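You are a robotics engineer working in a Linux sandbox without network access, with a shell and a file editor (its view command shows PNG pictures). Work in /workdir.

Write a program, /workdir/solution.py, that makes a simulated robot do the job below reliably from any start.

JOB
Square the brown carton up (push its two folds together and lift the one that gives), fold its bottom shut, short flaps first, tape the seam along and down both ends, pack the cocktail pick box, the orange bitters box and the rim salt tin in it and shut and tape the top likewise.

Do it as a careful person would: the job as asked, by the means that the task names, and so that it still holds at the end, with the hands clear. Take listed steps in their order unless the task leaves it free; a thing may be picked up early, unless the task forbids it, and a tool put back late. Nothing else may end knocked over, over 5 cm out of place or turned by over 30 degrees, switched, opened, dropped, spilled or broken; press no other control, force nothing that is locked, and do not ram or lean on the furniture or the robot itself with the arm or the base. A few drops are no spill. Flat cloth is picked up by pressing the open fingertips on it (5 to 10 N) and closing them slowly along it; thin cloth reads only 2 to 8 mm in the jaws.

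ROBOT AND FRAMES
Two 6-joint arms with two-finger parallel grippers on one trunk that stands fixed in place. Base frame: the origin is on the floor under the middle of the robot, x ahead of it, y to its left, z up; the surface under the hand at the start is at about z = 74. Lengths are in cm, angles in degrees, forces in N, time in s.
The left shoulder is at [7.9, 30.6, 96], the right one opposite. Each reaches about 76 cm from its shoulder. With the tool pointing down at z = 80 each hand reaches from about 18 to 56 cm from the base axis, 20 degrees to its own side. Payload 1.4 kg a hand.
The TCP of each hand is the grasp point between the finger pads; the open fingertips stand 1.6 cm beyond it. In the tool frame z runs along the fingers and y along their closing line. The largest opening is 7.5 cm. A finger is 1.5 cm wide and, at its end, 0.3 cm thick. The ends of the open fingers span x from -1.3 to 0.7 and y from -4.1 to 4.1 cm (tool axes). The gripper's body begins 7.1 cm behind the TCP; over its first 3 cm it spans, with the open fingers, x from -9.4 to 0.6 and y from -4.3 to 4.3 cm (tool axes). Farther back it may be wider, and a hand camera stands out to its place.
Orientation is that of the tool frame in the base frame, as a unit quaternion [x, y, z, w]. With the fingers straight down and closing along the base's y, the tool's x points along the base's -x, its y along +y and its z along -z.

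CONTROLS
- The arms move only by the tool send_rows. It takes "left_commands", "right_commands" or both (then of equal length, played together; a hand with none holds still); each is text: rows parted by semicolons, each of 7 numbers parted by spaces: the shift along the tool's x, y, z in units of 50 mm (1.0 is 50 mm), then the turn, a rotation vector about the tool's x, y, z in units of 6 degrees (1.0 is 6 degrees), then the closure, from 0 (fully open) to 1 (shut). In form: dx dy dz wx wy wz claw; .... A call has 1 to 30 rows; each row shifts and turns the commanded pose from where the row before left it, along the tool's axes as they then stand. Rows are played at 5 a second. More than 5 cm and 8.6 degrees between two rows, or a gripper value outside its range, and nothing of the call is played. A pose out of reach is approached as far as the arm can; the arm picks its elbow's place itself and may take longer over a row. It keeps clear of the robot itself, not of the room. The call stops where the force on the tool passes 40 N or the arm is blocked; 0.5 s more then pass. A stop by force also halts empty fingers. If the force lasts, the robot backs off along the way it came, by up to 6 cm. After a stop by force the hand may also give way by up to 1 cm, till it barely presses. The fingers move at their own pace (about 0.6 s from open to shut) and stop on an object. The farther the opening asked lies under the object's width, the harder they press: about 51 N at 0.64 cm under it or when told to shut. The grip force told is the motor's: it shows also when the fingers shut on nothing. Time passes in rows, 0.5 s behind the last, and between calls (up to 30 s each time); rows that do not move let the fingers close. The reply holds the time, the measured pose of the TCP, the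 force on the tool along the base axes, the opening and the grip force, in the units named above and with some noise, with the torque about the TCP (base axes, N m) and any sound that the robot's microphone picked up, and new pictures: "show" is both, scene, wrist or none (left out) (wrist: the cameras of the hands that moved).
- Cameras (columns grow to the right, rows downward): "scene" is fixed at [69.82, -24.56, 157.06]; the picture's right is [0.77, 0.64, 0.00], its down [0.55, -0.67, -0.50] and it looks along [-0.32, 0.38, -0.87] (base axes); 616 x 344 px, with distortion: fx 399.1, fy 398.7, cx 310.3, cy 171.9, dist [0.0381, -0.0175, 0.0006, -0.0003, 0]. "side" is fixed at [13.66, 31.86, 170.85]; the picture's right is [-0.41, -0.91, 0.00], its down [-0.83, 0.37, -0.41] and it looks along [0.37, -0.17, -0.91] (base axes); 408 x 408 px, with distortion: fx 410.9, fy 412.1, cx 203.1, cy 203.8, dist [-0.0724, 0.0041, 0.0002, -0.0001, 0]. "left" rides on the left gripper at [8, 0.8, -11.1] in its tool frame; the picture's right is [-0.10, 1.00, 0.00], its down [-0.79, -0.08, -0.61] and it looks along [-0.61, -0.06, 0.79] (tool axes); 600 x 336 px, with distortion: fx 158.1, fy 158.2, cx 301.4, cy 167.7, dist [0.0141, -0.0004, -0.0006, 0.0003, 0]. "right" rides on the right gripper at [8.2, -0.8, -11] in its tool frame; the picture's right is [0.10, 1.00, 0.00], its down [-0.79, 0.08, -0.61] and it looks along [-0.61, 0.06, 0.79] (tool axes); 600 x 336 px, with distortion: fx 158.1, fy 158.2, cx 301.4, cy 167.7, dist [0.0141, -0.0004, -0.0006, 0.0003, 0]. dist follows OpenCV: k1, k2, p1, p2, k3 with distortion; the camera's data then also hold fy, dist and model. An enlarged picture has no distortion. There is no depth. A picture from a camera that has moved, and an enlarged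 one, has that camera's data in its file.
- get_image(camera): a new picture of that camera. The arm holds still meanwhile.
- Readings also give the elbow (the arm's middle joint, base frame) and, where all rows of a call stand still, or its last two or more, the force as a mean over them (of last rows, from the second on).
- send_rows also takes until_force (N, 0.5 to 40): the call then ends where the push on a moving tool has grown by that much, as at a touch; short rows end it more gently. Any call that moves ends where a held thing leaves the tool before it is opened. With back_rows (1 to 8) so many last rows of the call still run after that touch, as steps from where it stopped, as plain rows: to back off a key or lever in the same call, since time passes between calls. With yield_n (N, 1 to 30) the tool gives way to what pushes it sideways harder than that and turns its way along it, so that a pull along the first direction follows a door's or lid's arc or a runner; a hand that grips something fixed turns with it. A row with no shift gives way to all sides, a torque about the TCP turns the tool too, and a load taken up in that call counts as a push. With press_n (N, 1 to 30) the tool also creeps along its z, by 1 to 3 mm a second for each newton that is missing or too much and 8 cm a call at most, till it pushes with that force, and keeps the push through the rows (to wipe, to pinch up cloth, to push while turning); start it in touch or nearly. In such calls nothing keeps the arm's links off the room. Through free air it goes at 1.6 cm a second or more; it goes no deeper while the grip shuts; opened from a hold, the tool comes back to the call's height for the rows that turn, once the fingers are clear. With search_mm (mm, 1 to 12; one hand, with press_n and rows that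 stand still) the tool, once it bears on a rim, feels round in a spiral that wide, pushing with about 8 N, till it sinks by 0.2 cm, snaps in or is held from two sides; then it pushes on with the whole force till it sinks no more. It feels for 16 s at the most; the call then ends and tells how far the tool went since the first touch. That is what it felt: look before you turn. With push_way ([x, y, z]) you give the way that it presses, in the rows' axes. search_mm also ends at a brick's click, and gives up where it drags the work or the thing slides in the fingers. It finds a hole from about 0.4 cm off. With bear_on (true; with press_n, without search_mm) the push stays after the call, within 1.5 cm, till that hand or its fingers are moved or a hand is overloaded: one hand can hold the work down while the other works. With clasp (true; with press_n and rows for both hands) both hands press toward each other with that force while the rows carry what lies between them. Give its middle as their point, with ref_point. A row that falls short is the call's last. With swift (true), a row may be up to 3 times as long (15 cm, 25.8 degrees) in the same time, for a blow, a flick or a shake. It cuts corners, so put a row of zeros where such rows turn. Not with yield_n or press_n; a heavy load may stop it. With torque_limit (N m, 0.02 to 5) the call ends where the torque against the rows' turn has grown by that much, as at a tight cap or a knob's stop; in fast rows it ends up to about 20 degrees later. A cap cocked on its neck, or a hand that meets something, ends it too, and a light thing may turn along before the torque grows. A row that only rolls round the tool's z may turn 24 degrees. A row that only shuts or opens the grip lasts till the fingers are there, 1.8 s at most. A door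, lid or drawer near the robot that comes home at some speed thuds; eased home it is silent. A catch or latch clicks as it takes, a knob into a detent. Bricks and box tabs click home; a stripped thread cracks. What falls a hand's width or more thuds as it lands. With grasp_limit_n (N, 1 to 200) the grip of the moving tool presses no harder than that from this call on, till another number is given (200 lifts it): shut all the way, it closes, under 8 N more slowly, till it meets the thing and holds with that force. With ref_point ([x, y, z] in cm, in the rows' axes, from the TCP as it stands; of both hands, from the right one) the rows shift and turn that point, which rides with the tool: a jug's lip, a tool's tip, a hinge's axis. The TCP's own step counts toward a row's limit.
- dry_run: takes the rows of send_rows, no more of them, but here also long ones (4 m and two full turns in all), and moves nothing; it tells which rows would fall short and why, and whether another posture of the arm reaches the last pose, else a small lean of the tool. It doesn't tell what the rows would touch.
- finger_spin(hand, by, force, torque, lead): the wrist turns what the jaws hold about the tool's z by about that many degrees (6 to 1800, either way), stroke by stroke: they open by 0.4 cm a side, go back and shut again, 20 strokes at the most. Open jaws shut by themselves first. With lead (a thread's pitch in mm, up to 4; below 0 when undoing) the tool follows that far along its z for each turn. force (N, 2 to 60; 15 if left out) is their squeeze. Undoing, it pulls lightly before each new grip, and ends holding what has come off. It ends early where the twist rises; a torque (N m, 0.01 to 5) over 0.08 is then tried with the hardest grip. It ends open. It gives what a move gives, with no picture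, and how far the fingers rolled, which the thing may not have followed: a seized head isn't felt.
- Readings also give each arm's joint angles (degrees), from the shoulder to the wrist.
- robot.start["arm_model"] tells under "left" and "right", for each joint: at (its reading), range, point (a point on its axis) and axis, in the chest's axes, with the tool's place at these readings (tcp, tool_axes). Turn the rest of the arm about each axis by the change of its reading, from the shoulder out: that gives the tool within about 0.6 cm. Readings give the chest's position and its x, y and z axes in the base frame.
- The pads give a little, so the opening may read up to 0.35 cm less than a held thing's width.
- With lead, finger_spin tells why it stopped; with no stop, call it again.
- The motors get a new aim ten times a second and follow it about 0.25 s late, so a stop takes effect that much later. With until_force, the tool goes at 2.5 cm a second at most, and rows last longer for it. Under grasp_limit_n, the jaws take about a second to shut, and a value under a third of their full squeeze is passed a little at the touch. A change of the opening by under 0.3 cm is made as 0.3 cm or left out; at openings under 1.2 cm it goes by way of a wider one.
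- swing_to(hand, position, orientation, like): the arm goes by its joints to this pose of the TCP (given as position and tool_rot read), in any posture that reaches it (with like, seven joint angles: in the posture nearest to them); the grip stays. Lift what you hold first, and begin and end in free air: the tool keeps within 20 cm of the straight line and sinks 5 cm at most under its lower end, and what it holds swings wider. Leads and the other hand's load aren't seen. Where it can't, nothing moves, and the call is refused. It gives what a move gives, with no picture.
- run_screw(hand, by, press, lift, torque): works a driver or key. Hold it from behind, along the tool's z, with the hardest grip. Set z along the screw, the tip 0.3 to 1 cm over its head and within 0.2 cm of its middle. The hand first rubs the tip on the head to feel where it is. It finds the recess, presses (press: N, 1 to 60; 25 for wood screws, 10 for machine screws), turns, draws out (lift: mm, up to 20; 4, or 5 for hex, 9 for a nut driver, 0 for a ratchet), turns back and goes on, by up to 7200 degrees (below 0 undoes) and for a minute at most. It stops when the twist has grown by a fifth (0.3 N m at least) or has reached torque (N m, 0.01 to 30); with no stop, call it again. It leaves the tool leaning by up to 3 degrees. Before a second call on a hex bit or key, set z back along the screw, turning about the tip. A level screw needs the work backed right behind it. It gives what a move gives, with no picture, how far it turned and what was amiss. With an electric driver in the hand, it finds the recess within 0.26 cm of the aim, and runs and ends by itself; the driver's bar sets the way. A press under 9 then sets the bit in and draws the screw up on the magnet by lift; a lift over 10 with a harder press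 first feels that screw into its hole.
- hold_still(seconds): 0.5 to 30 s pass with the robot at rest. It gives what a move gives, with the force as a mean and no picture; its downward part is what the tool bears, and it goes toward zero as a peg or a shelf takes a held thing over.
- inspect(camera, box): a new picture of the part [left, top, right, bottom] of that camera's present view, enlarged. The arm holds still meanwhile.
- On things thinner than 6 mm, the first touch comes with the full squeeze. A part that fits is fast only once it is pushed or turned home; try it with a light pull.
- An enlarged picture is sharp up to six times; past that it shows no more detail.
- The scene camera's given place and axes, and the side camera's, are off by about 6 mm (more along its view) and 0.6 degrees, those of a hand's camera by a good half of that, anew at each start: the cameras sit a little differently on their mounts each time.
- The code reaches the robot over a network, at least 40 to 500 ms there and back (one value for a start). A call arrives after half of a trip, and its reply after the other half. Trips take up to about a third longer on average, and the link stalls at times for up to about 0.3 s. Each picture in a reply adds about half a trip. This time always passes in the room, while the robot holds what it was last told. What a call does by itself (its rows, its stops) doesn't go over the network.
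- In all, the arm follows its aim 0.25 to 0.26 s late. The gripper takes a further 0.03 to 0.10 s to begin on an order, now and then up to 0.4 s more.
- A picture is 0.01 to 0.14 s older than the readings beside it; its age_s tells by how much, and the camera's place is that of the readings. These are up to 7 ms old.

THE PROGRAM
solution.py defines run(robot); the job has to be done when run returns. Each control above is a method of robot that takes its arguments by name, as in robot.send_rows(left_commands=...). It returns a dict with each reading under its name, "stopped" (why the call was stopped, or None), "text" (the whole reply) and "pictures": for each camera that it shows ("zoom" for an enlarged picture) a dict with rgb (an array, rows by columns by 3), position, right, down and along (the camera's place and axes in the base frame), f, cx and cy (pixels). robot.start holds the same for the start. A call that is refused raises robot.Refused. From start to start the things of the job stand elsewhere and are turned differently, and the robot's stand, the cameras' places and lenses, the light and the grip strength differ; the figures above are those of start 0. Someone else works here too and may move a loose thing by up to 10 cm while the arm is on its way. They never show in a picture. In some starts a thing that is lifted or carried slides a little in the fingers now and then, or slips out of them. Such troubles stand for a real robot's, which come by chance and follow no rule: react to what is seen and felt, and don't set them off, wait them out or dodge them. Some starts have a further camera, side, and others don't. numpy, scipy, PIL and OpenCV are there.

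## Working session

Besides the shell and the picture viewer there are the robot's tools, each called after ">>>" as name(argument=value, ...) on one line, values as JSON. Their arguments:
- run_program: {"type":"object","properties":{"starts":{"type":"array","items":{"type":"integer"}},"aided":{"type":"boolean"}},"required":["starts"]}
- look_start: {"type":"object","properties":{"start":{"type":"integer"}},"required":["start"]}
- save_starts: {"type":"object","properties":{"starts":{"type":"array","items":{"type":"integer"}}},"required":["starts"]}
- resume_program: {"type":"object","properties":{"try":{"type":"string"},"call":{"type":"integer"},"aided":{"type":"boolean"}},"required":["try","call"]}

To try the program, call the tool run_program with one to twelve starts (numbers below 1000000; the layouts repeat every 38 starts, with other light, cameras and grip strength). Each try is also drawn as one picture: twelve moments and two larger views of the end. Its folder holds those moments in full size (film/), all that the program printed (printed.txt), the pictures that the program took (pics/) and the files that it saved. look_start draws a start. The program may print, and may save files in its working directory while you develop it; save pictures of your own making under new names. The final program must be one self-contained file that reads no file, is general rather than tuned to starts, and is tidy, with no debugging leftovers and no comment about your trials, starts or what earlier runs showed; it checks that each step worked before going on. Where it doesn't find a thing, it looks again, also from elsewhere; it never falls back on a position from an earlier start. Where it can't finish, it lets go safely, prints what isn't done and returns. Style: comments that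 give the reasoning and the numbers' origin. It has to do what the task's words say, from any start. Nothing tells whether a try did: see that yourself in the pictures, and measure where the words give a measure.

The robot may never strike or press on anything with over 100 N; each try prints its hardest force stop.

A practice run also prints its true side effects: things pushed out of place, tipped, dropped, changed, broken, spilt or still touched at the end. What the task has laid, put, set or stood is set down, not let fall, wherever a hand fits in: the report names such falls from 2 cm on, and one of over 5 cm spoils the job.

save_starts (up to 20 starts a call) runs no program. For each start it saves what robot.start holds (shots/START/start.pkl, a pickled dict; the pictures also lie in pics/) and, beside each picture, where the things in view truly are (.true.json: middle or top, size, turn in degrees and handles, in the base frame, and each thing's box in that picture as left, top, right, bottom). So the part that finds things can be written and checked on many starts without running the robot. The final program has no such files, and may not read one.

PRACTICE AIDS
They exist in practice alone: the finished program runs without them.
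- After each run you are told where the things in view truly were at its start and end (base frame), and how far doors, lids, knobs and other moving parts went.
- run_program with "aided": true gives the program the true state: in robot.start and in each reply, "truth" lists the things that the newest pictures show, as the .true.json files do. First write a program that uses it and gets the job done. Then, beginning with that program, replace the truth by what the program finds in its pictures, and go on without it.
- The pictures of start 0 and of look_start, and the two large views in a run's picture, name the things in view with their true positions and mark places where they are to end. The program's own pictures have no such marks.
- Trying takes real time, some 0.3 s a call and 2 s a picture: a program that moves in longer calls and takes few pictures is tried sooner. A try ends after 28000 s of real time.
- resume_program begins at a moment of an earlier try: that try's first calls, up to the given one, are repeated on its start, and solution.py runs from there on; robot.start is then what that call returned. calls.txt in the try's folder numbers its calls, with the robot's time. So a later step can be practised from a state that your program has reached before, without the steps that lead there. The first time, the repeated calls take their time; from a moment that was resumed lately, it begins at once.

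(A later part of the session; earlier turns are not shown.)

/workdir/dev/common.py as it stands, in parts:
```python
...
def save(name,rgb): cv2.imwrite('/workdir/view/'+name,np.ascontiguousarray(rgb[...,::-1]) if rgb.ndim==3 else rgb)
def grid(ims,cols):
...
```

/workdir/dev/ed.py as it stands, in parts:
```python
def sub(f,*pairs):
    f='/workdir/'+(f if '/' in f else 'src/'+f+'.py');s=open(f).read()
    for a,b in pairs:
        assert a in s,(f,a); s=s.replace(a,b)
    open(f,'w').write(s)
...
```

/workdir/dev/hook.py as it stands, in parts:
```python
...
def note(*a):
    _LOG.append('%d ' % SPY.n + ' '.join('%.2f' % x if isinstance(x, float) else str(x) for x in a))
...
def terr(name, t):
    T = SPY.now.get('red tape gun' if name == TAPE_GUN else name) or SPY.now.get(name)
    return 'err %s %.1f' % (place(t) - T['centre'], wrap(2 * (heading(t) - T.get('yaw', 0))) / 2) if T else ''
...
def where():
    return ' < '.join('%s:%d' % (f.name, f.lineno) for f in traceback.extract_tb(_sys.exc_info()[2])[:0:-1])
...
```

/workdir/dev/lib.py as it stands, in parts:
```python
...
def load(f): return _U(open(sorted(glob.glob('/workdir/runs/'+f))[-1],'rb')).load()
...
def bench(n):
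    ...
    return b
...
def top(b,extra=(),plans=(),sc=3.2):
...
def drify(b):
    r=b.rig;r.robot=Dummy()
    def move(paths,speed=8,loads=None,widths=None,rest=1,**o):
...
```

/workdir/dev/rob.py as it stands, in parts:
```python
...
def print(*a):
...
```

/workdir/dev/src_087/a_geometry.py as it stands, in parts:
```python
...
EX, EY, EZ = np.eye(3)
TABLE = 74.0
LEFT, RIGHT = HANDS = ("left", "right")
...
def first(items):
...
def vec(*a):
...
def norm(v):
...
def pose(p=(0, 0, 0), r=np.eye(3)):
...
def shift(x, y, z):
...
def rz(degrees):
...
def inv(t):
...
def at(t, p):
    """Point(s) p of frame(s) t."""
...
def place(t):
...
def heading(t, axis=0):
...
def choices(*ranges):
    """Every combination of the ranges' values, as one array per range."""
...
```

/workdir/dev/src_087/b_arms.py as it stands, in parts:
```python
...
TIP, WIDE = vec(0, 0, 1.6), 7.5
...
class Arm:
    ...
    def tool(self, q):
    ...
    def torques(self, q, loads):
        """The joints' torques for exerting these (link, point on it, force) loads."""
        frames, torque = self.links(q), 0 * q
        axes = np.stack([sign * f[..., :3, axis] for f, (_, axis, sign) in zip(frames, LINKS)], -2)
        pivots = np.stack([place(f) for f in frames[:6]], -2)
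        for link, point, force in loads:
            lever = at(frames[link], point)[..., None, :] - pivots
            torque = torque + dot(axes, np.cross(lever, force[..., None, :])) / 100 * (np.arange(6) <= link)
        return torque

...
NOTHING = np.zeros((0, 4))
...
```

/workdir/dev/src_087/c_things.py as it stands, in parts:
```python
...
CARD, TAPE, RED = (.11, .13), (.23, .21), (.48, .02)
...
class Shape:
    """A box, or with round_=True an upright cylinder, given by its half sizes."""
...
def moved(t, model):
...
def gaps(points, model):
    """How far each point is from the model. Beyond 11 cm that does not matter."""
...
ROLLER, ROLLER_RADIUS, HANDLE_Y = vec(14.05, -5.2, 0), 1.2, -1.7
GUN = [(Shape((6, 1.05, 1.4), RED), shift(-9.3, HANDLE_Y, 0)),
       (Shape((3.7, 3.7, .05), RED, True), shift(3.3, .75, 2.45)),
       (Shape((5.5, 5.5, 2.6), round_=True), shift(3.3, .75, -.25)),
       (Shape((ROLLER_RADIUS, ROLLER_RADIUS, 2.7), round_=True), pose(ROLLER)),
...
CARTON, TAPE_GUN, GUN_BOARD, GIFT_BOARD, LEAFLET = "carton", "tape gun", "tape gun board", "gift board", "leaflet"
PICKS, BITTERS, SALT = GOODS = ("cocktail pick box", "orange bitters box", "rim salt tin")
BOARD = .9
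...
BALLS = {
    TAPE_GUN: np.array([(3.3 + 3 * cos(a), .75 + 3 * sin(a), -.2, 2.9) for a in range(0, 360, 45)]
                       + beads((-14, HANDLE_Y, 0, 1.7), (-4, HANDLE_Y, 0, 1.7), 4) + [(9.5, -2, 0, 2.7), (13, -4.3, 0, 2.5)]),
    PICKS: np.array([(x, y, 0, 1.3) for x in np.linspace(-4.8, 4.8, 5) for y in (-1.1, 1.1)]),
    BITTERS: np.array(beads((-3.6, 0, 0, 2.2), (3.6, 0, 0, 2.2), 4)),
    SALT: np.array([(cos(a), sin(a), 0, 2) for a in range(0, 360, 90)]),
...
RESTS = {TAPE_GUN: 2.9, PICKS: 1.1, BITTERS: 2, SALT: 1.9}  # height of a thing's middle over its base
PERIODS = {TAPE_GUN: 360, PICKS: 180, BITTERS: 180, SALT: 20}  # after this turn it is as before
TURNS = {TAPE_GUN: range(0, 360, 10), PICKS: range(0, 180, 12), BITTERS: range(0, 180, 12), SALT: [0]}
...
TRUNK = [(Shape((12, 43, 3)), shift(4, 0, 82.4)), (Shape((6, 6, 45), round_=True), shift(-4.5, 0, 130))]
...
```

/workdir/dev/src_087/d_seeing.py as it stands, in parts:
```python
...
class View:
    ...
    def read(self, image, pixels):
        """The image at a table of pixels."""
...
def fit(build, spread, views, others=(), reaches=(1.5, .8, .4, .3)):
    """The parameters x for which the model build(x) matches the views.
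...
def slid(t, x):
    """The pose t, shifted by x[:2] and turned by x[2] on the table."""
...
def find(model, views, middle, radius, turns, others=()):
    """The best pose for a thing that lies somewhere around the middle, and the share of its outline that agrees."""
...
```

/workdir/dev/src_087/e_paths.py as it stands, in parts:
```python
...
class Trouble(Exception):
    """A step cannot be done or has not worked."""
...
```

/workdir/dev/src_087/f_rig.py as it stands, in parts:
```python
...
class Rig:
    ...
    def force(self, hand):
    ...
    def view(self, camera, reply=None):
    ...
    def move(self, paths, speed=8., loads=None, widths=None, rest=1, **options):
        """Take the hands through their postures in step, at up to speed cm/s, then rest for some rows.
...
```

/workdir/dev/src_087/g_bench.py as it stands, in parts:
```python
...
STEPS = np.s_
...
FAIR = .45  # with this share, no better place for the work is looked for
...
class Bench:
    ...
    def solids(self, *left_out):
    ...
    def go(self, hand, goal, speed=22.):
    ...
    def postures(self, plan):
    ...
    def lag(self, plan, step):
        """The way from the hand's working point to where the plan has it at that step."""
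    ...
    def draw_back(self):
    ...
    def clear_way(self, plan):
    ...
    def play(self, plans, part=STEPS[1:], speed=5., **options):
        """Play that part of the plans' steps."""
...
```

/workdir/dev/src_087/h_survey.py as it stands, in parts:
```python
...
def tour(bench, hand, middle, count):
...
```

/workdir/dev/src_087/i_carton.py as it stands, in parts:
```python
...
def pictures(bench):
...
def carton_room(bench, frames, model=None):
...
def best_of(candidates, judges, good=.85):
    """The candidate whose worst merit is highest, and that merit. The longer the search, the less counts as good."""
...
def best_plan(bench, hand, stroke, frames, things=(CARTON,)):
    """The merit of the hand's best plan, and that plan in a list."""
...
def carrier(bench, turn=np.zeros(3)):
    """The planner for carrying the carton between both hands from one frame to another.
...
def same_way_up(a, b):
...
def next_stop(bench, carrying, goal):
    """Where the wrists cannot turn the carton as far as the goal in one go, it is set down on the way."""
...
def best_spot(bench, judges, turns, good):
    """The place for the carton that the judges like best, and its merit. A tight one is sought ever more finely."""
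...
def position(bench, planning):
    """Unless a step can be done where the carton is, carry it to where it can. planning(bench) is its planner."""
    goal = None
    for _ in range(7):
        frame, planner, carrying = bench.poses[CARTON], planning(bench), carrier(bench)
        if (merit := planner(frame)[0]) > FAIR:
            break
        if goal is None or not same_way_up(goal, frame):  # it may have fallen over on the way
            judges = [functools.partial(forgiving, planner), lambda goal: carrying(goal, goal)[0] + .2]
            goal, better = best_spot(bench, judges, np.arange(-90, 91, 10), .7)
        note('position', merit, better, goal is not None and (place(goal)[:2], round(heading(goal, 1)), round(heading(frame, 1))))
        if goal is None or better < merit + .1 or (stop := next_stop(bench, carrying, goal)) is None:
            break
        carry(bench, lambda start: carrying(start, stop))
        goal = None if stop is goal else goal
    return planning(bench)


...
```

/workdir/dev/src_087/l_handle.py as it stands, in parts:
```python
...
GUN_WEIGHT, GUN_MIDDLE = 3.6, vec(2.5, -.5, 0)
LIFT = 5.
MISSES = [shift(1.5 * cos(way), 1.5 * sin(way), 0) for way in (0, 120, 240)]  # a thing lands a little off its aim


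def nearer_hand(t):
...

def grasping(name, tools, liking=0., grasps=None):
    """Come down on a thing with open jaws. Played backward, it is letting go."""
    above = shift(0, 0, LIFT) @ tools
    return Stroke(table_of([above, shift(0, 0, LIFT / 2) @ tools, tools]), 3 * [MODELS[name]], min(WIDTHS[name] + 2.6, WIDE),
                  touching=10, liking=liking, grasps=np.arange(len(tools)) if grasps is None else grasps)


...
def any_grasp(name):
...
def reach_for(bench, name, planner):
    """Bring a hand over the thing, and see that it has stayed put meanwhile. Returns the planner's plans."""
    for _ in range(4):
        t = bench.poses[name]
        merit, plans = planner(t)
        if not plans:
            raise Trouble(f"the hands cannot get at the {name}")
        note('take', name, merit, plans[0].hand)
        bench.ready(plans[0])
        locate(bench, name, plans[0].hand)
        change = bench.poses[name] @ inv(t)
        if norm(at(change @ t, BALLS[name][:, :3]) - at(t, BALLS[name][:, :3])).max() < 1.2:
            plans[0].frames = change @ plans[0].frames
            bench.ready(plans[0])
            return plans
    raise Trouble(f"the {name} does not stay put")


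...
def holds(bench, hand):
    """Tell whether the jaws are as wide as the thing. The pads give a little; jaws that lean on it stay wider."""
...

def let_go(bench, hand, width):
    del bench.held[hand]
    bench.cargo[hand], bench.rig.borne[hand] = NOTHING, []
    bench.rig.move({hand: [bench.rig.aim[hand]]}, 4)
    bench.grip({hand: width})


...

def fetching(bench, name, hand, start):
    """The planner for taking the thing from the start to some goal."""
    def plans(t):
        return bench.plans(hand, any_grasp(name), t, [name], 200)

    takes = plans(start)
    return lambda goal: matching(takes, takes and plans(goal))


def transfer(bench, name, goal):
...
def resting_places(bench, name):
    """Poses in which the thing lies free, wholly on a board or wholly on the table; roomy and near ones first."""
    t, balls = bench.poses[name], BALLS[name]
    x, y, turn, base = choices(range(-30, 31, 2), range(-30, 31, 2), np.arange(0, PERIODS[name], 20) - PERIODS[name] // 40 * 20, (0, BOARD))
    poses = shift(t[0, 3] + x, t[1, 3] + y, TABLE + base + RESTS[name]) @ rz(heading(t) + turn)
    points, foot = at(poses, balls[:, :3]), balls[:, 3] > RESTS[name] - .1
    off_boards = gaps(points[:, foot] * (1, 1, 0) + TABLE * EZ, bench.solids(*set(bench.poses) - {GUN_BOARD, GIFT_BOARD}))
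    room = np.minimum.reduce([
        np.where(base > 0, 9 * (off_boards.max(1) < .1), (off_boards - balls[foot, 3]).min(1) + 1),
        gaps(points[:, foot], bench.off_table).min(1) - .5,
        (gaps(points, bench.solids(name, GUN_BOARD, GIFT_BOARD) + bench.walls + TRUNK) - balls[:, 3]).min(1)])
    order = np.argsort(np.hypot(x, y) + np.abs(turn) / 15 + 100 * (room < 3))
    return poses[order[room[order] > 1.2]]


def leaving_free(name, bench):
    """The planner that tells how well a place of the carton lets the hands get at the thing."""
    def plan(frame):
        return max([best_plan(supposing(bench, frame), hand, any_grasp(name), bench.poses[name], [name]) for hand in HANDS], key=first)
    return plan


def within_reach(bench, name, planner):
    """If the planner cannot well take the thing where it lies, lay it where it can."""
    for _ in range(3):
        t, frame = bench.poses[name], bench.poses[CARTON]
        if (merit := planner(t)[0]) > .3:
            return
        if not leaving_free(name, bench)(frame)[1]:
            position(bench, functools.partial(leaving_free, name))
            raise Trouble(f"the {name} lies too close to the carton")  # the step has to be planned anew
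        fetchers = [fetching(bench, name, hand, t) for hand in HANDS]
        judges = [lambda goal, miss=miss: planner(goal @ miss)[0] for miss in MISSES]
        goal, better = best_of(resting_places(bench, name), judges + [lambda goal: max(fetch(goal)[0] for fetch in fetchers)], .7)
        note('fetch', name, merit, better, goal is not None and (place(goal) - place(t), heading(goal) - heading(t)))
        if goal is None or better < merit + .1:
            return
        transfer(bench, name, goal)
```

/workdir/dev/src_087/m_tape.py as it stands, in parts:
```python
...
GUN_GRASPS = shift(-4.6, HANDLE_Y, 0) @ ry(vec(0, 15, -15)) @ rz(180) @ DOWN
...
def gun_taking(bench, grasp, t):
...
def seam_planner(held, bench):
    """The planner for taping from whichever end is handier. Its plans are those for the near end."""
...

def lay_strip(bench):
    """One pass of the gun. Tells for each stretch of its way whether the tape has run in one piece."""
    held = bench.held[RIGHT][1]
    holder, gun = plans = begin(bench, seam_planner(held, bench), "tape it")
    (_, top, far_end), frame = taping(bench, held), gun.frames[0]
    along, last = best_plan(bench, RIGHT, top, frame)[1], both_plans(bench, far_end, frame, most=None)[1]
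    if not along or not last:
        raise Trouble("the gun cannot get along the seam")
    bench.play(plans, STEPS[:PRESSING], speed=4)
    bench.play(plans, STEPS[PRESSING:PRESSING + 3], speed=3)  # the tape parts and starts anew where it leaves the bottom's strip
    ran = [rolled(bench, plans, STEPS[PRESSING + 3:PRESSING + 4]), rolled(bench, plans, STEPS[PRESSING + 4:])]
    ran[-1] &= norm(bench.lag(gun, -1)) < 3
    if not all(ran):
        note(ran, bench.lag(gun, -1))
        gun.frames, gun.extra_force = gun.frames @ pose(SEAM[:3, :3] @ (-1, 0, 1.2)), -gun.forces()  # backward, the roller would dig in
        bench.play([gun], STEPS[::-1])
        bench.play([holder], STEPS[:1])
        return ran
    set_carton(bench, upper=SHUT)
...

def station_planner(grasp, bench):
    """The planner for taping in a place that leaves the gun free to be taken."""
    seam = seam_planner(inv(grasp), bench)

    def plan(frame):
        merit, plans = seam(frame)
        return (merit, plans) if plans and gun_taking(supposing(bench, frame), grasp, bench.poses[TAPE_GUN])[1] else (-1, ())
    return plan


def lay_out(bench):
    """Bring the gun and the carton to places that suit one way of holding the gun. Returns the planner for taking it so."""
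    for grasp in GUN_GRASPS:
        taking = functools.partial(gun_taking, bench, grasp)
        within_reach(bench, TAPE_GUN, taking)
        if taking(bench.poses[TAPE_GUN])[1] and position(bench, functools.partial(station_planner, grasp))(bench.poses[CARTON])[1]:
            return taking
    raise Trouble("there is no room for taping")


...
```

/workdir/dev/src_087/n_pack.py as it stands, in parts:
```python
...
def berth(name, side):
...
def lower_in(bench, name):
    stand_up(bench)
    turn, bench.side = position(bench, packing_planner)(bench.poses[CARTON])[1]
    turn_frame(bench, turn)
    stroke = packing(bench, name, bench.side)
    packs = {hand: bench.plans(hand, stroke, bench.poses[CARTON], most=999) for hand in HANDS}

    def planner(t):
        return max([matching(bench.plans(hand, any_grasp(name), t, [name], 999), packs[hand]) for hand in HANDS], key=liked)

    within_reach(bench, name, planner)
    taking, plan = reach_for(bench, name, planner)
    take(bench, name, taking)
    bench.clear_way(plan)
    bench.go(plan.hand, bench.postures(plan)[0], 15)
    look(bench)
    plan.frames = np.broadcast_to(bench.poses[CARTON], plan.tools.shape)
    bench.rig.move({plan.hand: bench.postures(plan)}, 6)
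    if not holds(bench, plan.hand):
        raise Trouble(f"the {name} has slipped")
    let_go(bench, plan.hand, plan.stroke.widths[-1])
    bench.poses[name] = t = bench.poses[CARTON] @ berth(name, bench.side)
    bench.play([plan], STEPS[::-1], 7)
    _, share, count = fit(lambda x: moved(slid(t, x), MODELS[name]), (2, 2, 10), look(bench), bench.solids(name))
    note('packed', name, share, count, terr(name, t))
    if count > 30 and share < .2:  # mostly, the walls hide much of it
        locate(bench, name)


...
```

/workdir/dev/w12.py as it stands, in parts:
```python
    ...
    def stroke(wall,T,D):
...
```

View /workdir/view/p.png

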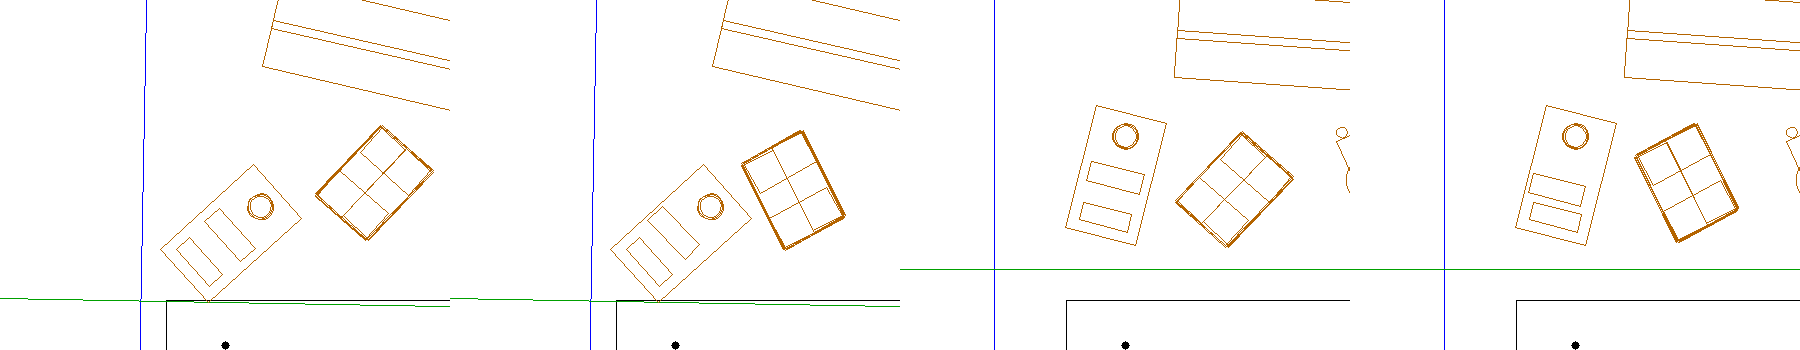

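```bash
cd /workdir/dev && cat > t74.py <<'E'
"""things that move while no hand holds them"""
from lib import *
np.set_printoptions(precision=1);N=0
for run in sorted(sum((glob.glob('/workdir/runs/'+r+'_*') for r in sys.argv[1:]),[])):
    try: calls,_=pickle.load(open(run+'/calls.pkl','rb'))
    except Exception as e: continue
    out=[];last={};N+=1
    for n,k,r in calls:
        if 'truth' not in r or 'left_width' not in r: continue
        T={t['name']:t for t in r['truth']}
        for name,w in (('tape gun',2.2),(PICKS,4.5),(BITTERS,4),(SALT,5.5),(GIFT_BOARD,99),(GUN_BOARD,99),('brown carton',99)):
            g=T.get(name) or T.get('red '+name)
            if any(r[h+'_gripper_force']>8 and abs(r[h+'_width']-w)<.9 for h in HANDS) or r.get('stopped'): last.pop(name,None);continue
            if not g: continue
            c=vec(*g['centre']);d=min(norm(vec(*r[h+'_position'])-c) for h in HANDS)
            if name in last and norm(c-last[name])>1.5 and (name!='brown carton' or c[2]<75 and last[name][2]<75 and n<110 and k=='send_rows' and min(r[h+'_position'][2] for h in HANDS)>77): out.append(f'{name[:9]}@{n} {c-last[name]} d{d:.0f}')
            last[name]=c
    if out: print(run[14:],*out)
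print(N)
E
python3 t74.py 072 075 078 079 080 086 087 2>&1 | cut -c1-300
```

```text
072_start0 tape gun@1300 [ 0.3 -2.4  0. ] d19
075_start21 cocktail @554 [-2.6 -3.2  1.6] d10 cocktail @555 [-2.1 -2.4  0.2] d10 cocktail @556 [-0.8  0.2 -1.8] d10 cocktail @569 [ 2.  -2.6  1.3] d9 orange bi@569 [ 0.7 -3.3  0.9] d10 orange bi@571 [0.6 1.7 0. ] d10 cocktail @587 [-0.5 -2.   1.1] d17 orange bi@587 [ 0.1 -3.2  3.9] d12 cocktail @59
075_start27 cocktail @581 [-2.9 -3.4  1.2] d12 orange bi@589 [2.6 3.4 0. ] d10 orange bi@595 [0.8 1.3 0. ] d10 orange bi@615 [-2.1 -4.9  0.8] d9 orange bi@616 [-0.7 -1.6  0. ] d9 cocktail @623 [ 2.  -4.7  0. ] d13 cocktail @644 [0.8 2.6 1.8] d12 cocktail @645 [-0.2  0.2 -1.8] d12
075_start29 cocktail @1017 [-1.7 -0.8  0. ] d36 orange bi@1017 [-2.2 -1.7  0. ] d33 cocktail @1205 [ 5.1 -0.2  1.1] d11 orange bi@1205 [ 4.7 -3.   1.3] d13 orange bi@1206 [ 1.6 -1.2  0.2] d13 orange bi@1207 [ 0.   0.1 -1.5] d13 orange bi@1208 [-1.3  1.   0. ] d13 rim salt @1213 [ 2.  -2.2  0. ] d10 
075_start30 cocktail @648 [-2.1  4.9  0. ] d18 orange bi@648 [-2.   5.3  0. ] d16 rim salt @648 [-1.7  5.1  0. ] d19 cocktail @678 [1.6 1.6 0. ] d17 orange bi@678 [1.6 1.  0. ] d11 rim salt @678 [1.1 1.1 0. ] d16 cocktail @701 [1.3 1.4 0. ] d18 orange bi@701 [1.3 1.2 0. ] d14 rim salt @701 [1.2 1.2 
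075_start31 cocktail @576 [-1.4 -7.6  1.5] d10 cocktail @577 [-0.6 -3.2  0.1] d10 cocktail @578 [ 0.1  0.2 -1.6] d10 orange bi@584 [ 6.6 -4.7  0. ] d10 orange bi@608 [-0.4  2.3  0. ] d17 orange bi@621 [-4.  -8.6  0.9] d9 orange bi@628 [1.3 1.4 0.1] d10 orange bi@634 [ 1.   1.4 -0.1] d10 orange bi@64
078_start26 cocktail @565 [-1.4 -0.2  0.8] d12 orange bi@565 [0.8 1.  1.1] d12 rim salt @565 [ 1.6 -1.3  0.7] d10 cocktail @601 [ 2.6 -0.9  0.6] d11 orange bi@601 [-1.1 -3.6  1.3] d12 cocktail @602 [2.7 0.1 0.1] d12 orange bi@602 [ 1.2 -4.4  0.2] d12 rim salt @610 [-5.8 -2.1  0. ] d11
078_start30 orange bi@797 [-0.6 -0.4  1.5] d12 rim salt @797 [-1.9  1.   0.8] d10 orange bi@799 [ 0.8  0.3 -1.6] d12 orange bi@812 [ 0.4 -2.1  1.4] d10 cocktail @820 [2.8 6.8 0. ] d12 rim salt @820 [-4.8 -2.7  0. ] d11 cocktail @827 [ 0.5 -3.1  1.5] d10 orange bi@827 [ 0.2 -2.7  0.9] d10 rim salt @8
078_start32 cocktail @397 [-4.2  7.2  0. ] d12
078_start33 rim salt @463 [-8.   1.9  0. ] d11 cocktail @559 [ 1.1 -1.3  0. ] d15 cocktail @600 [ 0.7 -1.2  1.4] d10 cocktail @601 [-0.2 -3.   0.2] d10 cocktail @602 [-0.8 -0.1 -1.8] d10 orange bi@608 [ 2.5 -0.3  0. ] d11 cocktail @615 [-0.1 -3.3  1.3] d11 orange bi@615 [ 0.9 -2.6  0.9] d9
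078_start34 cocktail @389 [-2.8 -1.1  0. ] d7
078_start36 cocktail @619 [-2.3 -2.   1.4] d11 cocktail @621 [-0.6  0.  -1.5] d11 cocktail @634 [3.9 0.  1.7] d11 cocktail @635 [-0.7  0.  -1.7] d11
078_start37 cocktail @422 [-6.3  6.9 -0.6] d13
079_start41 cocktail @683 [-2.3  1.5  0.5] d11 orange bi@683 [ 0.5 -1.5  1. ] d13 rim salt @683 [2.9 1.6 1. ] d10 cocktail @861 [0.4 1.4 0.5] d12 orange bi@861 [1.6 0.8 1. ] d12 rim salt @861 [2.  2.1 1. ] d10
079_start54 cocktail @628 [-1.  -3.2  1.4] d10 cocktail @629 [-1.8 -2.3 -0.2] d10 orange bi@643 [-3.  -1.1  0.9] d9 cocktail @657 [0.4 2.7 1.3] d10 orange bi@657 [0.4 2.7 0.9] d9 orange bi@671 [ 0.1 -3.   0.6] d9 cocktail @678 [-0.4 -3.2  0. ] d16
079_start55 cocktail @744 [ 4.6 -2.6  1.1] d11 orange bi@744 [ 0.8 -5.3  1.4] d11 rim salt @744 [-0.6 -1.7  0.9] d11
079_start60 cocktail @870 [ 3.1 -1.1  0.6] d11 orange bi@870 [ 2.3 -2.5  1.5] d12 rim salt @870 [ 1.  -1.4  0.9] d9 cocktail @871 [ 2.3 -0.6  0. ] d11 orange bi@871 [ 1.8 -1.5 -0.1] d12 rim salt @871 [ 1.1 -1.  -0.2] d10 orange bi@872 [ 0.9  0.  -1.4] d12 cocktail @913 [-1.3 -2.6  0. ] d24 rim salt 
079_start63 cocktail @674 [-0.7  1.5  1.4] d10 cocktail @759 [-1.9 -3.2  0.4] d10 orange bi@759 [1.4 2.4 0.9] d9
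079_start66 cocktail @648 [-7.5 -3.5  0.5] d8 orange bi@648 [-6.9 -6.6  1.3] d10 rim salt @648 [-10.1  -6.4   0.5] d9 cocktail @691 [-4.4  5.5  0.3] d9 orange bi@691 [-4.3  5.3  0.7] d10 rim salt @691 [-4.6  5.3  0.3] d11 cocktail @730 [ 0.7 -0.9  1.1] d9 rim salt @790 [1.3 1.2 0. ] d8 orange bi@791
079_start69 cocktail @601 [-4.5 -4.2  0. ] d17 rim salt @601 [-3.6  3.6  0. ] d17
079_start70 cocktail @562 [ 4.  -0.4  1.7] d10 orange bi@562 [ 4.1 -0.1  1.1] d9 cocktail @563 [-0.7  0.  -1.7] d10 cocktail @576 [-1.1 -1.3  1.6] d10 cocktail @578 [-0.6  0.2 -1.6] d10 rim salt @592 [0.6 2.8 0. ] d10 orange bi@668 [1.8 0.5 1.1] d9
080_start38 cocktail @536 [ 6.9 -3.   0.5] d13 orange bi@536 [ 6.  -6.4  1.1] d13 rim salt @536 [ 2.7 -4.5  0.5] d10 cocktail @537 [ 3.4 -1.3  0. ] d12 orange bi@537 [ 3.6 -3.1  0. ] d13 rim salt @537 [ 1.8 -2.8  0.2] d11
080_start39 cocktail @541 [ 4.  -3.7  1.5] d10 orange bi@541 [ 5.9 -1.2  0.9] d10 rim salt @541 [3.4 0.  0.5] d12 cocktail @543 [-0.7  0.  -1.5] d10 cocktail @632 [ 1.  -1.6  1.3] d10 orange bi@632 [ 3.3 -0.1  1. ] d10 rim salt @640 [1.3 2.4 0. ] d11 cocktail @647 [-0.4 -0.5  1.9] d10 cocktail @648 
080_start40 cocktail @612 [-0.9  1.7  1.9] d10 orange bi@612 [2.4 5.3 1.1] d10 cocktail @614 [-0.9  0.3 -1.9] d10
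080_start42 orange bi@565 [ 7.6 -0.6  1.5] d11 rim salt @565 [6.5 1.1 0.6] d8 orange bi@567 [ 0.7  0.1 -1.6] d11 cocktail @573 [10.8  1.3  0. ] d14 cocktail @580 [-1.4 -3.4  0.5] d13 orange bi@580 [-1.2 -3.4  1.5] d11 rim salt @580 [-1.3 -3.4  0.5] d8 orange bi@581 [ 1.   0.  -1.5] d11
080_start43 orange bi@437 [-2.1  2.2  0. ] d6 cocktail @602 [ 4.7 -0.3  1. ] d12 orange bi@602 [ 3.8 -1.6  1.5] d12 cocktail @603 [ 2.5 -0.2  0. ] d12 orange bi@603 [ 2.1 -0.7  0.1] d12 orange bi@604 [ 0.6  0.2 -1.6] d12 rim salt @616 [ 5.2 -0.3  0. ] d10 cocktail @617 [ 0.  -1.3  1. ] d12 rim salt 
080_start44 cocktail @534 [5.7 0.3 0.9] d12 cocktail @535 [4.8 0.7 0. ] d12 orange bi@549 [ 6.9 -3.5  0. ] d14 rim salt @549 [3.5 1.6 0. ] d11
080_start46 cocktail @595 [-2.5 -1.8  1.8] d10 cocktail @597 [-0.8  0.3 -1.9] d10 orange bi@603 [0.6 1.8 0. ] d12
080_start48 cocktail @632 [ 1.  -5.1  1.8] d11 orange bi@632 [ 5.1 -1.2  1.2] d10 cocktail @633 [ 0.2 -2.1  0.3] d11 orange bi@633 [ 3.  -1.6  0. ] d10 cocktail @634 [-0.8  0.7 -2.1] d11 orange bi@634 [-0.8  0.6 -1.2] d10
080_start49 brown car@102 [-0.4  1.5  0.1] d13 cocktail @553 [ 1.7 -0.8  1.8] d10 cocktail @555 [-1.1  0.5 -2. ] d10 orange bi@561 [6.5 4.1 0. ] d12
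080_start52 rim salt @479 [-6.2  0.8  0. ] d8 orange bi@636 [ 4.5 -2.9  1.6] d11 orange bi@637 [ 3.5 -2.1 -0.2] d11 orange bi@638 [ 0.6  0.2 -1.4] d11 cocktail @644 [ 9.9 -3.   0. ] d14 rim salt @650 [ 7.1 -3.5  0. ] d9 cocktail @651 [0.2 1.4 0.9] d12 orange bi@651 [-0.7 -2.3  1.3] d11 rim salt @651
086_start116 brown car@104 [-0.7  2.   0.2] d14 orange bi@598 [4.6 1.9 1.1] d10 cocktail @606 [ 1.2 -1.3  0. ] d17
086_start117 cocktail @662 [-0.9 -7.1  1.3] d10 orange bi@662 [-0.7 -3.   1. ] d10 rim salt @677 [ 2.6 -2.9  0. ] d11
086_start126 tape gun @432 [ 8.9 -2.9  0. ] d29 cocktail @925 [-15.   11.3   5.6] d12 orange bi@925 [-13.7  11.7   7.1] d11 rim salt @925 [-13.8  11.    5. ] d9 cocktail @926 [-9.3  8.8 -4.3] d13 orange bi@926 [-9.4  9.1 -5.8] d11 rim salt @926 [-9.   8.7 -4.5] d10
086_start130 orange bi@668 [1.7 1.6 1.1] d10 cocktail @708 [-1.2 -2.1  0. ] d11
086_start133 cocktail @642 [ 2.7 -1.7  0.5] d12 orange bi@642 [ 1.1 -5.5  1.2] d12 rim salt @642 [-2.4 -3.1  0.4] d11 orange bi@643 [ 1.2 -2.2  0.1] d12 rim salt @643 [-0.3 -1.9  0.1] d11 orange bi@644 [ 0.9  0.7 -1.3] d12
086_start136 cocktail @653 [-1.3 -3.2  0.5] d9 orange bi@653 [1.7 1.6 1.1] d10
086_start138 cocktail @544 [-4.6 -1.4  0.6] d12 orange bi@544 [-2.6  0.7  1.3] d13 rim salt @544 [-0.9 -1.5  0.6] d11 orange bi@546 [ 0.9 -0.3 -1.4] d13 cocktail @635 [3.2 0.1 0.6] d12 orange bi@635 [ 0.7 -2.8  1.6] d13 cocktail @636 [1.7 0.2 0.1] d12 orange bi@636 [ 0.9 -1.6  0. ] d14 orange bi@637
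086_start143 cocktail @622 [ 1.4 -5.3  0.9] d12 orange bi@622 [ 0.9 -5.8  1.3] d12 rim salt @622 [ 0.4 -5.2  0.5] d9 cocktail @623 [ 1.4 -3.9 -0.1] d12 orange bi@623 [ 1.1 -4.3  0.1] d12 rim salt @623 [ 0.8 -3.9  0. ] d9 orange bi@624 [ 0.7  0.  -1.4] d12
086_start144 cocktail @626 [-2.9 -5.7  0. ] d17
086_start151 cocktail @582 [ 1.8 -5.   1.6] d11 cocktail @583 [ 0.5 -2.9  0.1] d12 cocktail @584 [-0.5  0.2 -1.6] d12 orange bi@590 [ 9.4 -2.3  0. ] d11
087_start139 orange bi@564 [-0.5 -0.3  1.5] d11 orange bi@565 [ 0.8  0.  -1.5] d11 cocktail @601 [0.3 1.7 0.5] d12 orange bi@601 [-1.1 -1.1  1.1] d12 rim salt @601 [-3.6  1.   0.7] d10 cocktail @602 [ 0.5  2.1 -0.1] d12 orange bi@602 [ 0.5 -1.7 -0.1] d12 rim salt @602 [-3.3 -0.8 -0.2] d10
087_start142 cocktail @619 [ 6.  -1.9  0.4] d9 orange bi@619 [ 6.2 -4.9  1.1] d10 rim salt @626 [ 4.2 -3.9  0. ] d9 orange bi@709 [1.2 6.2 1. ] d11 cocktail @716 [1.7 4.1 0. ] d18 rim salt @722 [4.2 6.1 0. ] d8 cocktail @723 [1.5 6.3 0.6] d13 orange bi@723 [2.1 8.4 0.6] d11 rim salt @723 [4.  7.4 0.
087_start152 cocktail @554 [ 1.6 -2.9  0.6] d13 rim salt @554 [-3.  -4.7  0.6] d11 rim salt @555 [-0.4 -1.6  0. ] d11 orange bi@562 [ 1.9 -8.3  0. ] d14
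087_start153 cocktail @518 [1.3 0.8 0.7] d10 cocktail @579 [-2.3 -3.4  1.7] d10 cocktail @580 [-1.9 -1.3  0.1] d10 cocktail @581 [-0.5  0.4 -1.8] d10 orange bi@587 [1.8 0.1 0. ] d11
087_start156 orange bi@601 [ 1.8 -3.6  1.1] d11 orange bi@602 [ 2.2 -2.6  0.4] d11 orange bi@603 [ 0.8  0.5 -1.5] d11 tape gun@654 [1.1 4.9 0. ] d38
087_start157 cocktail @637 [-1.2 -6.7  1.8] d11 cocktail @638 [-1.6 -3.8  0. ] d11 cocktail @639 [-0.7  0.4 -1.8] d11 orange bi@645 [ 2.6 -4.7  0. ] d12 rim salt @645 [-3.4 -1.   0. ] d17
087_start159 brown car@108 [-1.4  1.7  0.1] d13 brown car@109 [-1.4  0.8 -0.1] d21 orange bi@617 [2.4 0.7 1. ] d10
087_start160 rim salt @566 [ 1.4 -0.8  0.8] d10 cocktail @626 [-1.9 -3.8  1.7] d10 orange bi@626 [ 1.5 -0.3  1.1] d10 cocktail @627 [-1.9 -1.4  0.2] d11 cocktail @628 [-0.6  0.4 -2. ] d11
087_start162 cocktail @420 [-2.5  1.9  0. ] d7
087_start163 brown car@102 [-0.5  1.8  0.1] d14 cocktail @506 [-0.2  1.8  1.1] d10 orange bi@506 [-0.4  1.4  1.1] d9 cocktail @566 [ 0.3 -4.7  1.7] d10 orange bi@566 [ 3.8 -0.8  1.1] d10 cocktail @567 [-1.1 -2.4  0.2] d10 orange bi@567 [ 2.6 -1.7  0.1] d10 cocktail @569 [-0.6  0.7 -1.9] d10 orange b
70
```

```bash
cd /workdir/dev && grep -n "locate(\|supposing(\|leaving_free" ../src/*.py | cut -c1-170; cat > t75.py <<'E'
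from lib import *
ims=[]
for f in ('cp_s3_*.pkl','cp_at282*'):
    b=drify(load(f'087_start126/{f}'));ex=[]
    for gi,g in enumerate(GUN_GRASPS):
      for nog in (0,1):
        if nog and 'at' in f: continue
        c=copy.copy(b);c.poses={k:t for k,t in b.poses.items() if not(nog and k==TAPE_GUN)}
        t0=time.time();p=seam_planner(inv(g),c);car=carrier(c)
        goal,m=best_spot(c,[functools.partial(forgiving,p),lambda goal:car(goal,goal)[0]+.2],np.arange(-90,91,10),.7)
        print(f,gi,nog,m,goal is not None and (place(goal),heading(goal,1)),round(time.time()-t0))
        if goal is not None: ex+=moved(goal,b.models[CARTON][:4])
    ims.append(top(b,ex,sc=4)[50:480,:560])
save('p.png',grid(ims,2))
E
python3 t75.py
```

```text
../src/i_carton.py:277:def supposing(bench, frame):
../src/l_handle.py:14:def locate(bench, name, hand=None):
../src/l_handle.py:81:        locate(bench, name, plans[0].hand)
../src/l_handle.py:144:            locate(bench, name)
../src/l_handle.py:160:    locate(bench, name)
../src/l_handle.py:178:def leaving_free(name, bench):
../src/l_handle.py:181:        return max([best_plan(supposing(bench, frame), hand, any_grasp(name), bench.poses[name], [name]) for hand in HANDS], key=first)
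../src/l_handle.py:191:        if not leaving_free(name, bench)(frame)[1]:
../src/l_handle.py:192:            position(bench, functools.partial(leaving_free, name))
../src/m_tape.py:179:        return (merit, plans) if plans and gun_taking(supposing(bench, frame), grasp, bench.poses[TAPE_GUN])[1] else (-1, ())
../src/n_pack.py:80:        locate(bench, name)
cp_s3_*.pkl 0 0 0.6515315771102905 (array([48.  , 12.  , 86.71]), np.float64(151.1038013636972)) 95
cp_s3_*.pkl 0 1 0.6515315771102905 (array([48.  , 12.  , 86.71]), np.float64(151.1038013636972)) 94
cp_s3_*.pkl 1 0 0.6515315771102905 (array([48.  , 12.9 , 86.71]), np.float64(154.3038013636972)) 68
cp_s3_*.pkl 1 1 0.6515315771102905 (array([48.  , 12.9 , 86.71]), np.float64(154.3038013636972)) 73
cp_s3_*.pkl 2 0 0.5794077301025391 (array([45.5 ,  9.5 , 86.71]), np.float64(151.1038013636972)) 36
cp_s3_*.pkl 2 1 0.5794077301025391 (array([45.5 ,  9.5 , 86.71]), np.float64(151.1038013636972)) 39
cp_at282* 0 0 0.2 False 12
cp_at282* 1 0 0.2 False 12
cp_at282* 2 0 0.2 False 11
```

View /workdir/view/p.png

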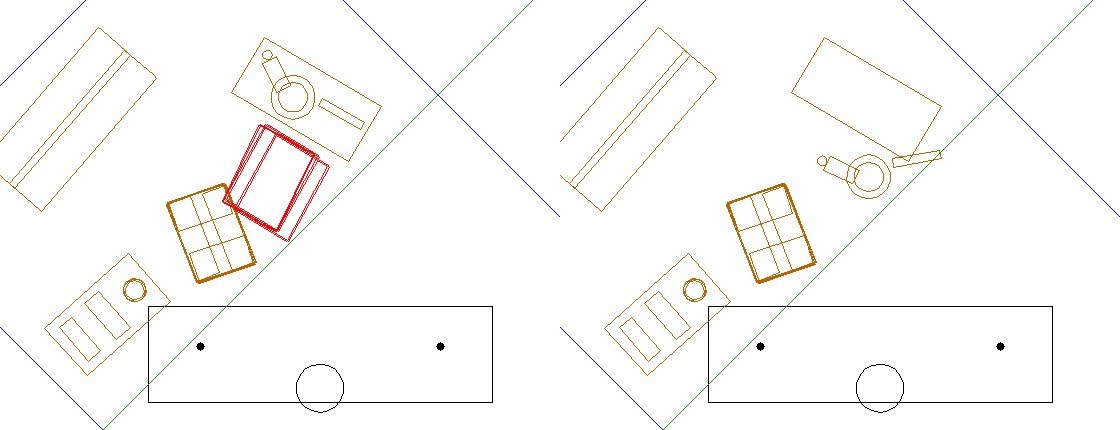

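```bash
cd /workdir/dev && cat ed.py; cat > e_tmp.py <<'E'
from ed import *
sub('i_carton',
('''def supposing(bench, frame):
    """The bench as it would be with the carton in that frame."""
    trial = copy.copy(bench)
    trial.poses = bench.poses | {CARTON: frame}
    return trial
''','''def supposing(bench, poses):
    """The bench as it would be with some things in other poses."""
    trial = copy.copy(bench)
    trial.poses = bench.poses | poses
    return trial


def working_place(bench, planning):
    """Where the carton had best be for the step whose planner is planning(bench): where it is, if that will do."""
    frame, planner, carrying = bench.poses[CARTON], planning(bench), carrier(bench)
    if (merit := planner(frame)[0]) > FAIR:
        return frame
    judges = [functools.partial(forgiving, planner), lambda goal: carrying(goal, goal)[0] + .2]
    goal, better = best_spot(bench, judges, np.arange(-90, 91, 10), .7)
    note('position', merit, better, goal is not None and (place(goal)[:2], round(heading(goal, 1)), round(heading(frame, 1))))
    return frame if goal is None or better < merit + .1 else goal
'''),
('''    """Unless a step can be done where the carton is, carry it to where it can. planning(bench) is its planner."""''',
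 '''    """Carry the carton to its working place. Returns the step's planner."""'''),
('''        frame, planner, carrying = bench.poses[CARTON], planning(bench), carrier(bench)
        if (merit := planner(frame)[0]) > FAIR:
            break
        if goal is None or not same_way_up(goal, frame):  # it may have fallen over on the way
            judges = [functools.partial(forgiving, planner), lambda goal: carrying(goal, goal)[0] + .2]
            goal, better = best_spot(bench, judges, np.arange(-90, 91, 10), .7)
        note('position', merit, better, goal is not None and (place(goal)[:2], round(heading(goal, 1)), round(heading(frame, 1))))
        if goal is None or better < merit + .1 or (stop := next_stop(bench, carrying, goal)) is None:
''','''        frame, carrying = bench.poses[CARTON], carrier(bench)
        if goal is None or not same_way_up(goal, frame):  # it may have fallen over on the way
            goal = working_place(bench, planning)
        if goal is frame or (stop := next_stop(bench, carrying, goal)) is None:
'''))
s=open('/workdir/src/l_handle.py').read()
a,b=s.index('def locate('),s.index('def grasping(')
s=s[:a]+'''def footprint(bench, name, poses):
    """The balls on which the thing lies in these poses, their radii, and how far they are from the boards."""
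    balls = BALLS[name][BALLS[name][:, 3] > RESTS[name] - .1]
    points = at(poses, balls[:, :3])
    return points, balls[:, 3], gaps(points * (1, 1, 0) + TABLE * EZ, bench.solids(*set(bench.poses) - {GUN_BOARD, GIFT_BOARD}))


def laid(bench, name, t):
    """The pose t, brought down on a board or on the table; or half way, if it is across a board's edge."""
    on_board = footprint(bench, name, t)[2] < .1
    return shift(*place(t)[:2], TABLE + RESTS[name] + BOARD * np.mean([on_board.any(), on_board.mean() > .5])) @ rz(heading(t))


def locate(bench, name, hand=None):
    """Find a loose thing anew; if it does not show from here, look for it with that hand's camera."""
    views, model, others = pictures(bench), bench.models[name], bench.solids(name)

    def try_out(guess):
        guess = laid(bench, name, guess)
        x, share, count = fit(lambda x: moved(slid(guess, x), model), (2, 2, 10), views, others)
        return share * (count > 10), laid(bench, name, slid(guess, x))

    for _ in range(3):
        t = bench.poses[name]
        results = [try_out(t)]
        if first(results[0]) < .5:
            results += [try_out(find(model, views, vec(*place(t)[:2], TABLE + base + RESTS[name]), 16, TURNS[name], others)[0])
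                        for base in (BOARD, 0)]
        share, t = max(results, key=first)
        note('locate', name, share, len(results), terr(name, t))
        if share > .35:
            alike = np.round((heading(bench.poses[name]) - heading(t)) / PERIODS[name]) * PERIODS[name]
            bench.poses[name] = t @ rz(alike)
            return
        views += tour(bench, hand or nearer_hand(t), place(bench.poses[name]), 3)
    raise Trouble(f"the {name} is lost from sight")


'''+s[b:]
a,b=s.index('def let_go('),s.index('def fetching(')
s=s[:a]+'''def let_go(bench, hand, width, t):
    """Open the jaws, and note the pose in which the thing is left."""
    bench.poses[bench.held.pop(hand)[0]] = t
    bench.cargo[hand], bench.rig.borne[hand] = NOTHING, []
    for opening in (0, width, width):  # first the arm ceases to bear the weight, or it would spring up
        with contextlib.suppress(Blocked):
            bench.rig.move({hand: [bench.rig.aim[hand]]}, 4, widths={hand: opening})


def set_down(bench, plan):
    """The hand stops where it feels the table, since the thing may have slid down in the fingers."""
    bench.clear_way(plan)
    bench.go(plan.hand, bench.postures(plan)[0], 15)
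    try:
        bench.rig.move({plan.hand: bench.postures(plan)}, 2.5, until_force=12)
    except Blocked:
        note('touched down', bench.lag(plan, -1), bench.rig.force(plan.hand))
        if norm(bench.lag(plan, -1)) > 3:
            raise
    let_go(bench, plan.hand, plan.stroke.widths[-1], plan.frames[-1])
    bench.play([plan], STEPS[-2::-1], 8)


def empty_hands(bench):
    """Put what is still held back where it was taken from, and find what has fallen."""
    for hand, (name, held, plan) in list(bench.held.items()):
        if holds(bench, hand):
            set_down(bench, plan)
        else:
            let_go(bench, hand, WIDE, laid(bench, name, bench.rig.tool(hand) @ held))
            bench.draw_back()
            locate(bench, name)


'''+s[b:]
a=s.index('    t, balls = bench.poses[name], BALLS[name]')
s=s[:a]+'''    t, balls = bench.poses[name], BALLS[name]
    x, y, turn, base = choices(range(-30, 31, 2), range(-30, 31, 2), np.arange(0, PERIODS[name], 20) - PERIODS[name] // 40 * 20, (0, BOARD))
    poses = shift(t[0, 3] + x, t[1, 3] + y, TABLE + base + RESTS[name]) @ rz(heading(t) + turn)
    foot, radii, off_boards = footprint(bench, name, poses)
    room = np.minimum.reduce([
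        np.where(base > 0, 9 * (off_boards.max(1) < .1), (off_boards - radii).min(1) + 1), gaps(foot, bench.off_table).min(1) - .5,
        (gaps(at(poses, balls[:, :3]), bench.solids(name, GUN_BOARD, GIFT_BOARD) + bench.walls + TRUNK) - balls[:, 3]).min(1)])
    order = np.argsort(np.hypot(x, y) + np.abs(turn) / 15 + 100 * (room < 3))
    return poses[order[room[order] > 1.2]]


def relocate(bench, name, planner):
    """Lay the thing where the planner likes it clearly better. Tells whether there was such a place."""
    t = bench.poses[name]
    fetchers = [fetching(bench, name, hand, t) for hand in HANDS]
    judges = [lambda goal, miss=miss: planner(goal @ miss)[0] for miss in MISSES]
    goal, better = best_of(resting_places(bench, name), judges + [lambda goal: max(fetch(goal)[0] for fetch in fetchers)], .7)
    note('fetch', name, better, goal is not None and (place(goal) - place(t), heading(goal) - heading(t)))
    if goal is None or better < planner(t)[0] + .1:
        return False
    transfer(bench, name, goal)
    return True


def leaving_free(name, other, bench):
    """The planner that tells how well a pose of the other thing lets the hands get at the named one."""
    def plan(t):
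        return max([best_plan(supposing(bench, {other: t}), hand, any_grasp(name), bench.poses[name], [name]) for hand in HANDS], key=first)
    return plan


def make_room(bench, name):
    """If one of the goods or the carton keeps the hands from the thing, move that away."""
    for other in [other for other in (*GOODS, CARTON) if other in bench.poses and other != name]:
        planner = leaving_free(name, other, bench)
        if planner(bench.poses[other])[1] or not planner(AWAY)[1]:
            continue
        if other == CARTON:
            position(bench, functools.partial(leaving_free, name, CARTON))
            raise Trouble(f"the {name} lies too close to the carton")  # the step has to be planned anew
        relocate(bench, other, planner)


def within_reach(bench, name, planner):
    """If the planner cannot well take the thing where it lies, lay it where it can."""
    for _ in range(3):
        make_room(bench, name)
        if planner(bench.poses[name])[0] > .3 or not relocate(bench, name, planner):
            return
'''
s=s.replace('''LIFT = 5.
''','''LIFT = 5.
AWAY = shift(0, 0, -100)  # where a thing is in nobody's way
''')
open('/workdir/src/l_handle.py','w').write(s)
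sub('n_pack',('''    let_go(bench, plan.hand, plan.stroke.widths[-1])
    bench.poses[name] = t = bench.poses[CARTON] @ berth(name, bench.side)
''','''    t = bench.poses[CARTON] @ berth(name, bench.side)
    let_go(bench, plan.hand, plan.stroke.widths[-1], t)
'''))
sub('m_tape',
('''def station_planner(grasp, bench):''','''def side_by_side(bench, grasp, frame, t):
    """The plan for taking the gun in the pose t, with the carton in that frame."""
    trial = supposing(bench, {CARTON: frame, TAPE_GUN: t})
    return gun_taking(trial, grasp, t) if carton_room(trial, frame) > 1 else (-1, ())


def station_planner(grasp, bench):'''),
('supposing(bench, frame)','supposing(bench, {CARTON: frame})'),
('''        within_reach(bench, TAPE_GUN, taking)
''','''        if taking(bench.poses[TAPE_GUN])[0] < .3:  # the gun is moved first, since the carton may hem it in
            spot = working_place(supposing(bench, {TAPE_GUN: AWAY}), functools.partial(seam_planner, inv(grasp)))
            within_reach(bench, TAPE_GUN, functools.partial(side_by_side, bench, grasp, spot))
'''),
('''def lay_strip(bench):''','''def has_slid(bench):
    """Tell whether the hand's camera sees the roll's hub more than 1 cm from where the grasp should have it."""
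    gun = bench.rig.tool(RIGHT) @ bench.held[RIGHT][1]
    x, _, count = fit(lambda x: moved(gun @ pose(x), HUB), (2, 2, 2), [bench.rig.view(RIGHT)])
    note('hub', x, count)
    return count > 4 and norm(x) > 1


def lay_strip(bench):'''),
('''        raise Trouble("the gun cannot get along the seam")
''','''        raise Trouble("the gun cannot get along the seam")
    if has_slid(bench):
        raise Trouble("the gun has slid in the fingers")
'''))
sub('c_things',('''GUN = [(Shape((6, 1.05, 1.4), RED), shift(-9.3, HANDLE_Y, 0)),
       (Shape((3.7, 3.7, .05), RED, True), shift(3.3, .75, 2.45)),
''','''HUB = [(Shape((3.7, 3.7, .05), RED, True), shift(3.3, .75, 2.45))]
GUN = [(Shape((6, 1.05, 1.4), RED), shift(-9.3, HANDLE_Y, 0)), *HUB,
'''))
sub('z_job',('range(4)','range(6)'))
E
python3 e_tmp.py; cat t21.py; cat D
```

```text
def sub(f,*pairs):
    f='/workdir/'+(f if '/' in f else 'src/'+f+'.py');s=open(f).read()
    for a,b in pairs:
        assert a in s,(f,a); s=s.replace(a,b)
    open(f,'w').write(s)
def cut(f,a,b,new):
    f='/workdir/'+(f if '/' in f else 'src/'+f+'.py');s=open(f).read();i=s.index(a);j=s.index(b,i+1) if b else len(s)
    open(f,'w').write(s[:i]+new+s[j:])
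from lib import *
import lib,re,traceback
Bench.follow=lambda s,p,part:(s.play(p,part),0)[1]
def lk(b,flaps=(),skew=1,alternatives=()):
    if flaps: set_carton(b,upper=alternatives[0]['upper'])
N=[int(a) for a in sys.argv[2:]] or ALL[int(sys.argv[1])::2]
lib.where=lambda:''
for n in N:
    b=drify(dry(n));lib.look=lk;t0=time.time();L=[];lib.note=lambda *a:L.append(' '.join('%.2f'%x if isinstance(x,float) else str(x) for x in a if not isinstance(x,list)))
    b.rig.heard="rip";lib.rolled=lambda b,p,s:(b.play(p,s),True)[1];lib.is_taped=lambda *a:True;lib.ease=lambda *a:0
    if os.environ.get('N'):
        for k in (GIFT_BOARD,*GOODS): b.poses[k]=shift(2,2.2,0)@b.poses[k]
    def sq(b):
        slide_clear(b);p=begin(b,lambda f:squeezing(b,f),'square');b.play(p);set_carton(b,opened(b,b.poses[CARTON],90),opening=90)
    try:
        for i,(what,f) in list(enumerate(JOB))[1:int(os.environ.get('Q',99))]:
            (sq if i==1 else f)(b);L.append('<%d %.0fs>'%(i,time.time()-t0))
    except Trouble as e:
        L.append('T'+str(e).upper()+' '+'<'.join(f.name for f in traceback.extract_tb(sys.exc_info()[2])[:0:-1]));save(f'dry{n}.png',top(b))
    s='|'.join(x for x in L if x)
    if os.environ.get('V')=='1': s='|'.join(x for x in L if x[:1] in('<','T') or x[:3] in('pos','fet','sli'))
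    if not os.environ.get('V'):
        M=[x for x in L if re.fullmatch(r'[a-z ]+ 0\.[23]\d',x)]
        s='carries %d fetches %d '%(s.count('carry'),s.count('fetch'))+' '+'|'.join(M)+(' s%d '%i+L[-1] if L[-1][0]=='T' else '')
    s=re.sub(r'(\d\.\d\d)\d+',r'\1',s)
    print(n,re.sub(r'array|np.float64|[\[\](),]| it\b|tape (?=g)|ition|\.(?=[ ,\]])',"",s).replace('1.00','1').replace(' 0.',' .').replace('  ',' '),'%.0fs'%(time.time()-t0),flush=True)
#!/bin/bash
# dry job on all layouts
cd /workdir/dev; python3 t21.py 0 > /tmp/d0.txt 2>&1 & python3 t21.py 1 > /tmp/d1.txt 2>&1; wait; sort -n /tmp/d0.txt /tmp/d1.txt | sed 's/carries /c/; s/fetches /f/' | tr '\n' ';' | tr -s ' '
```

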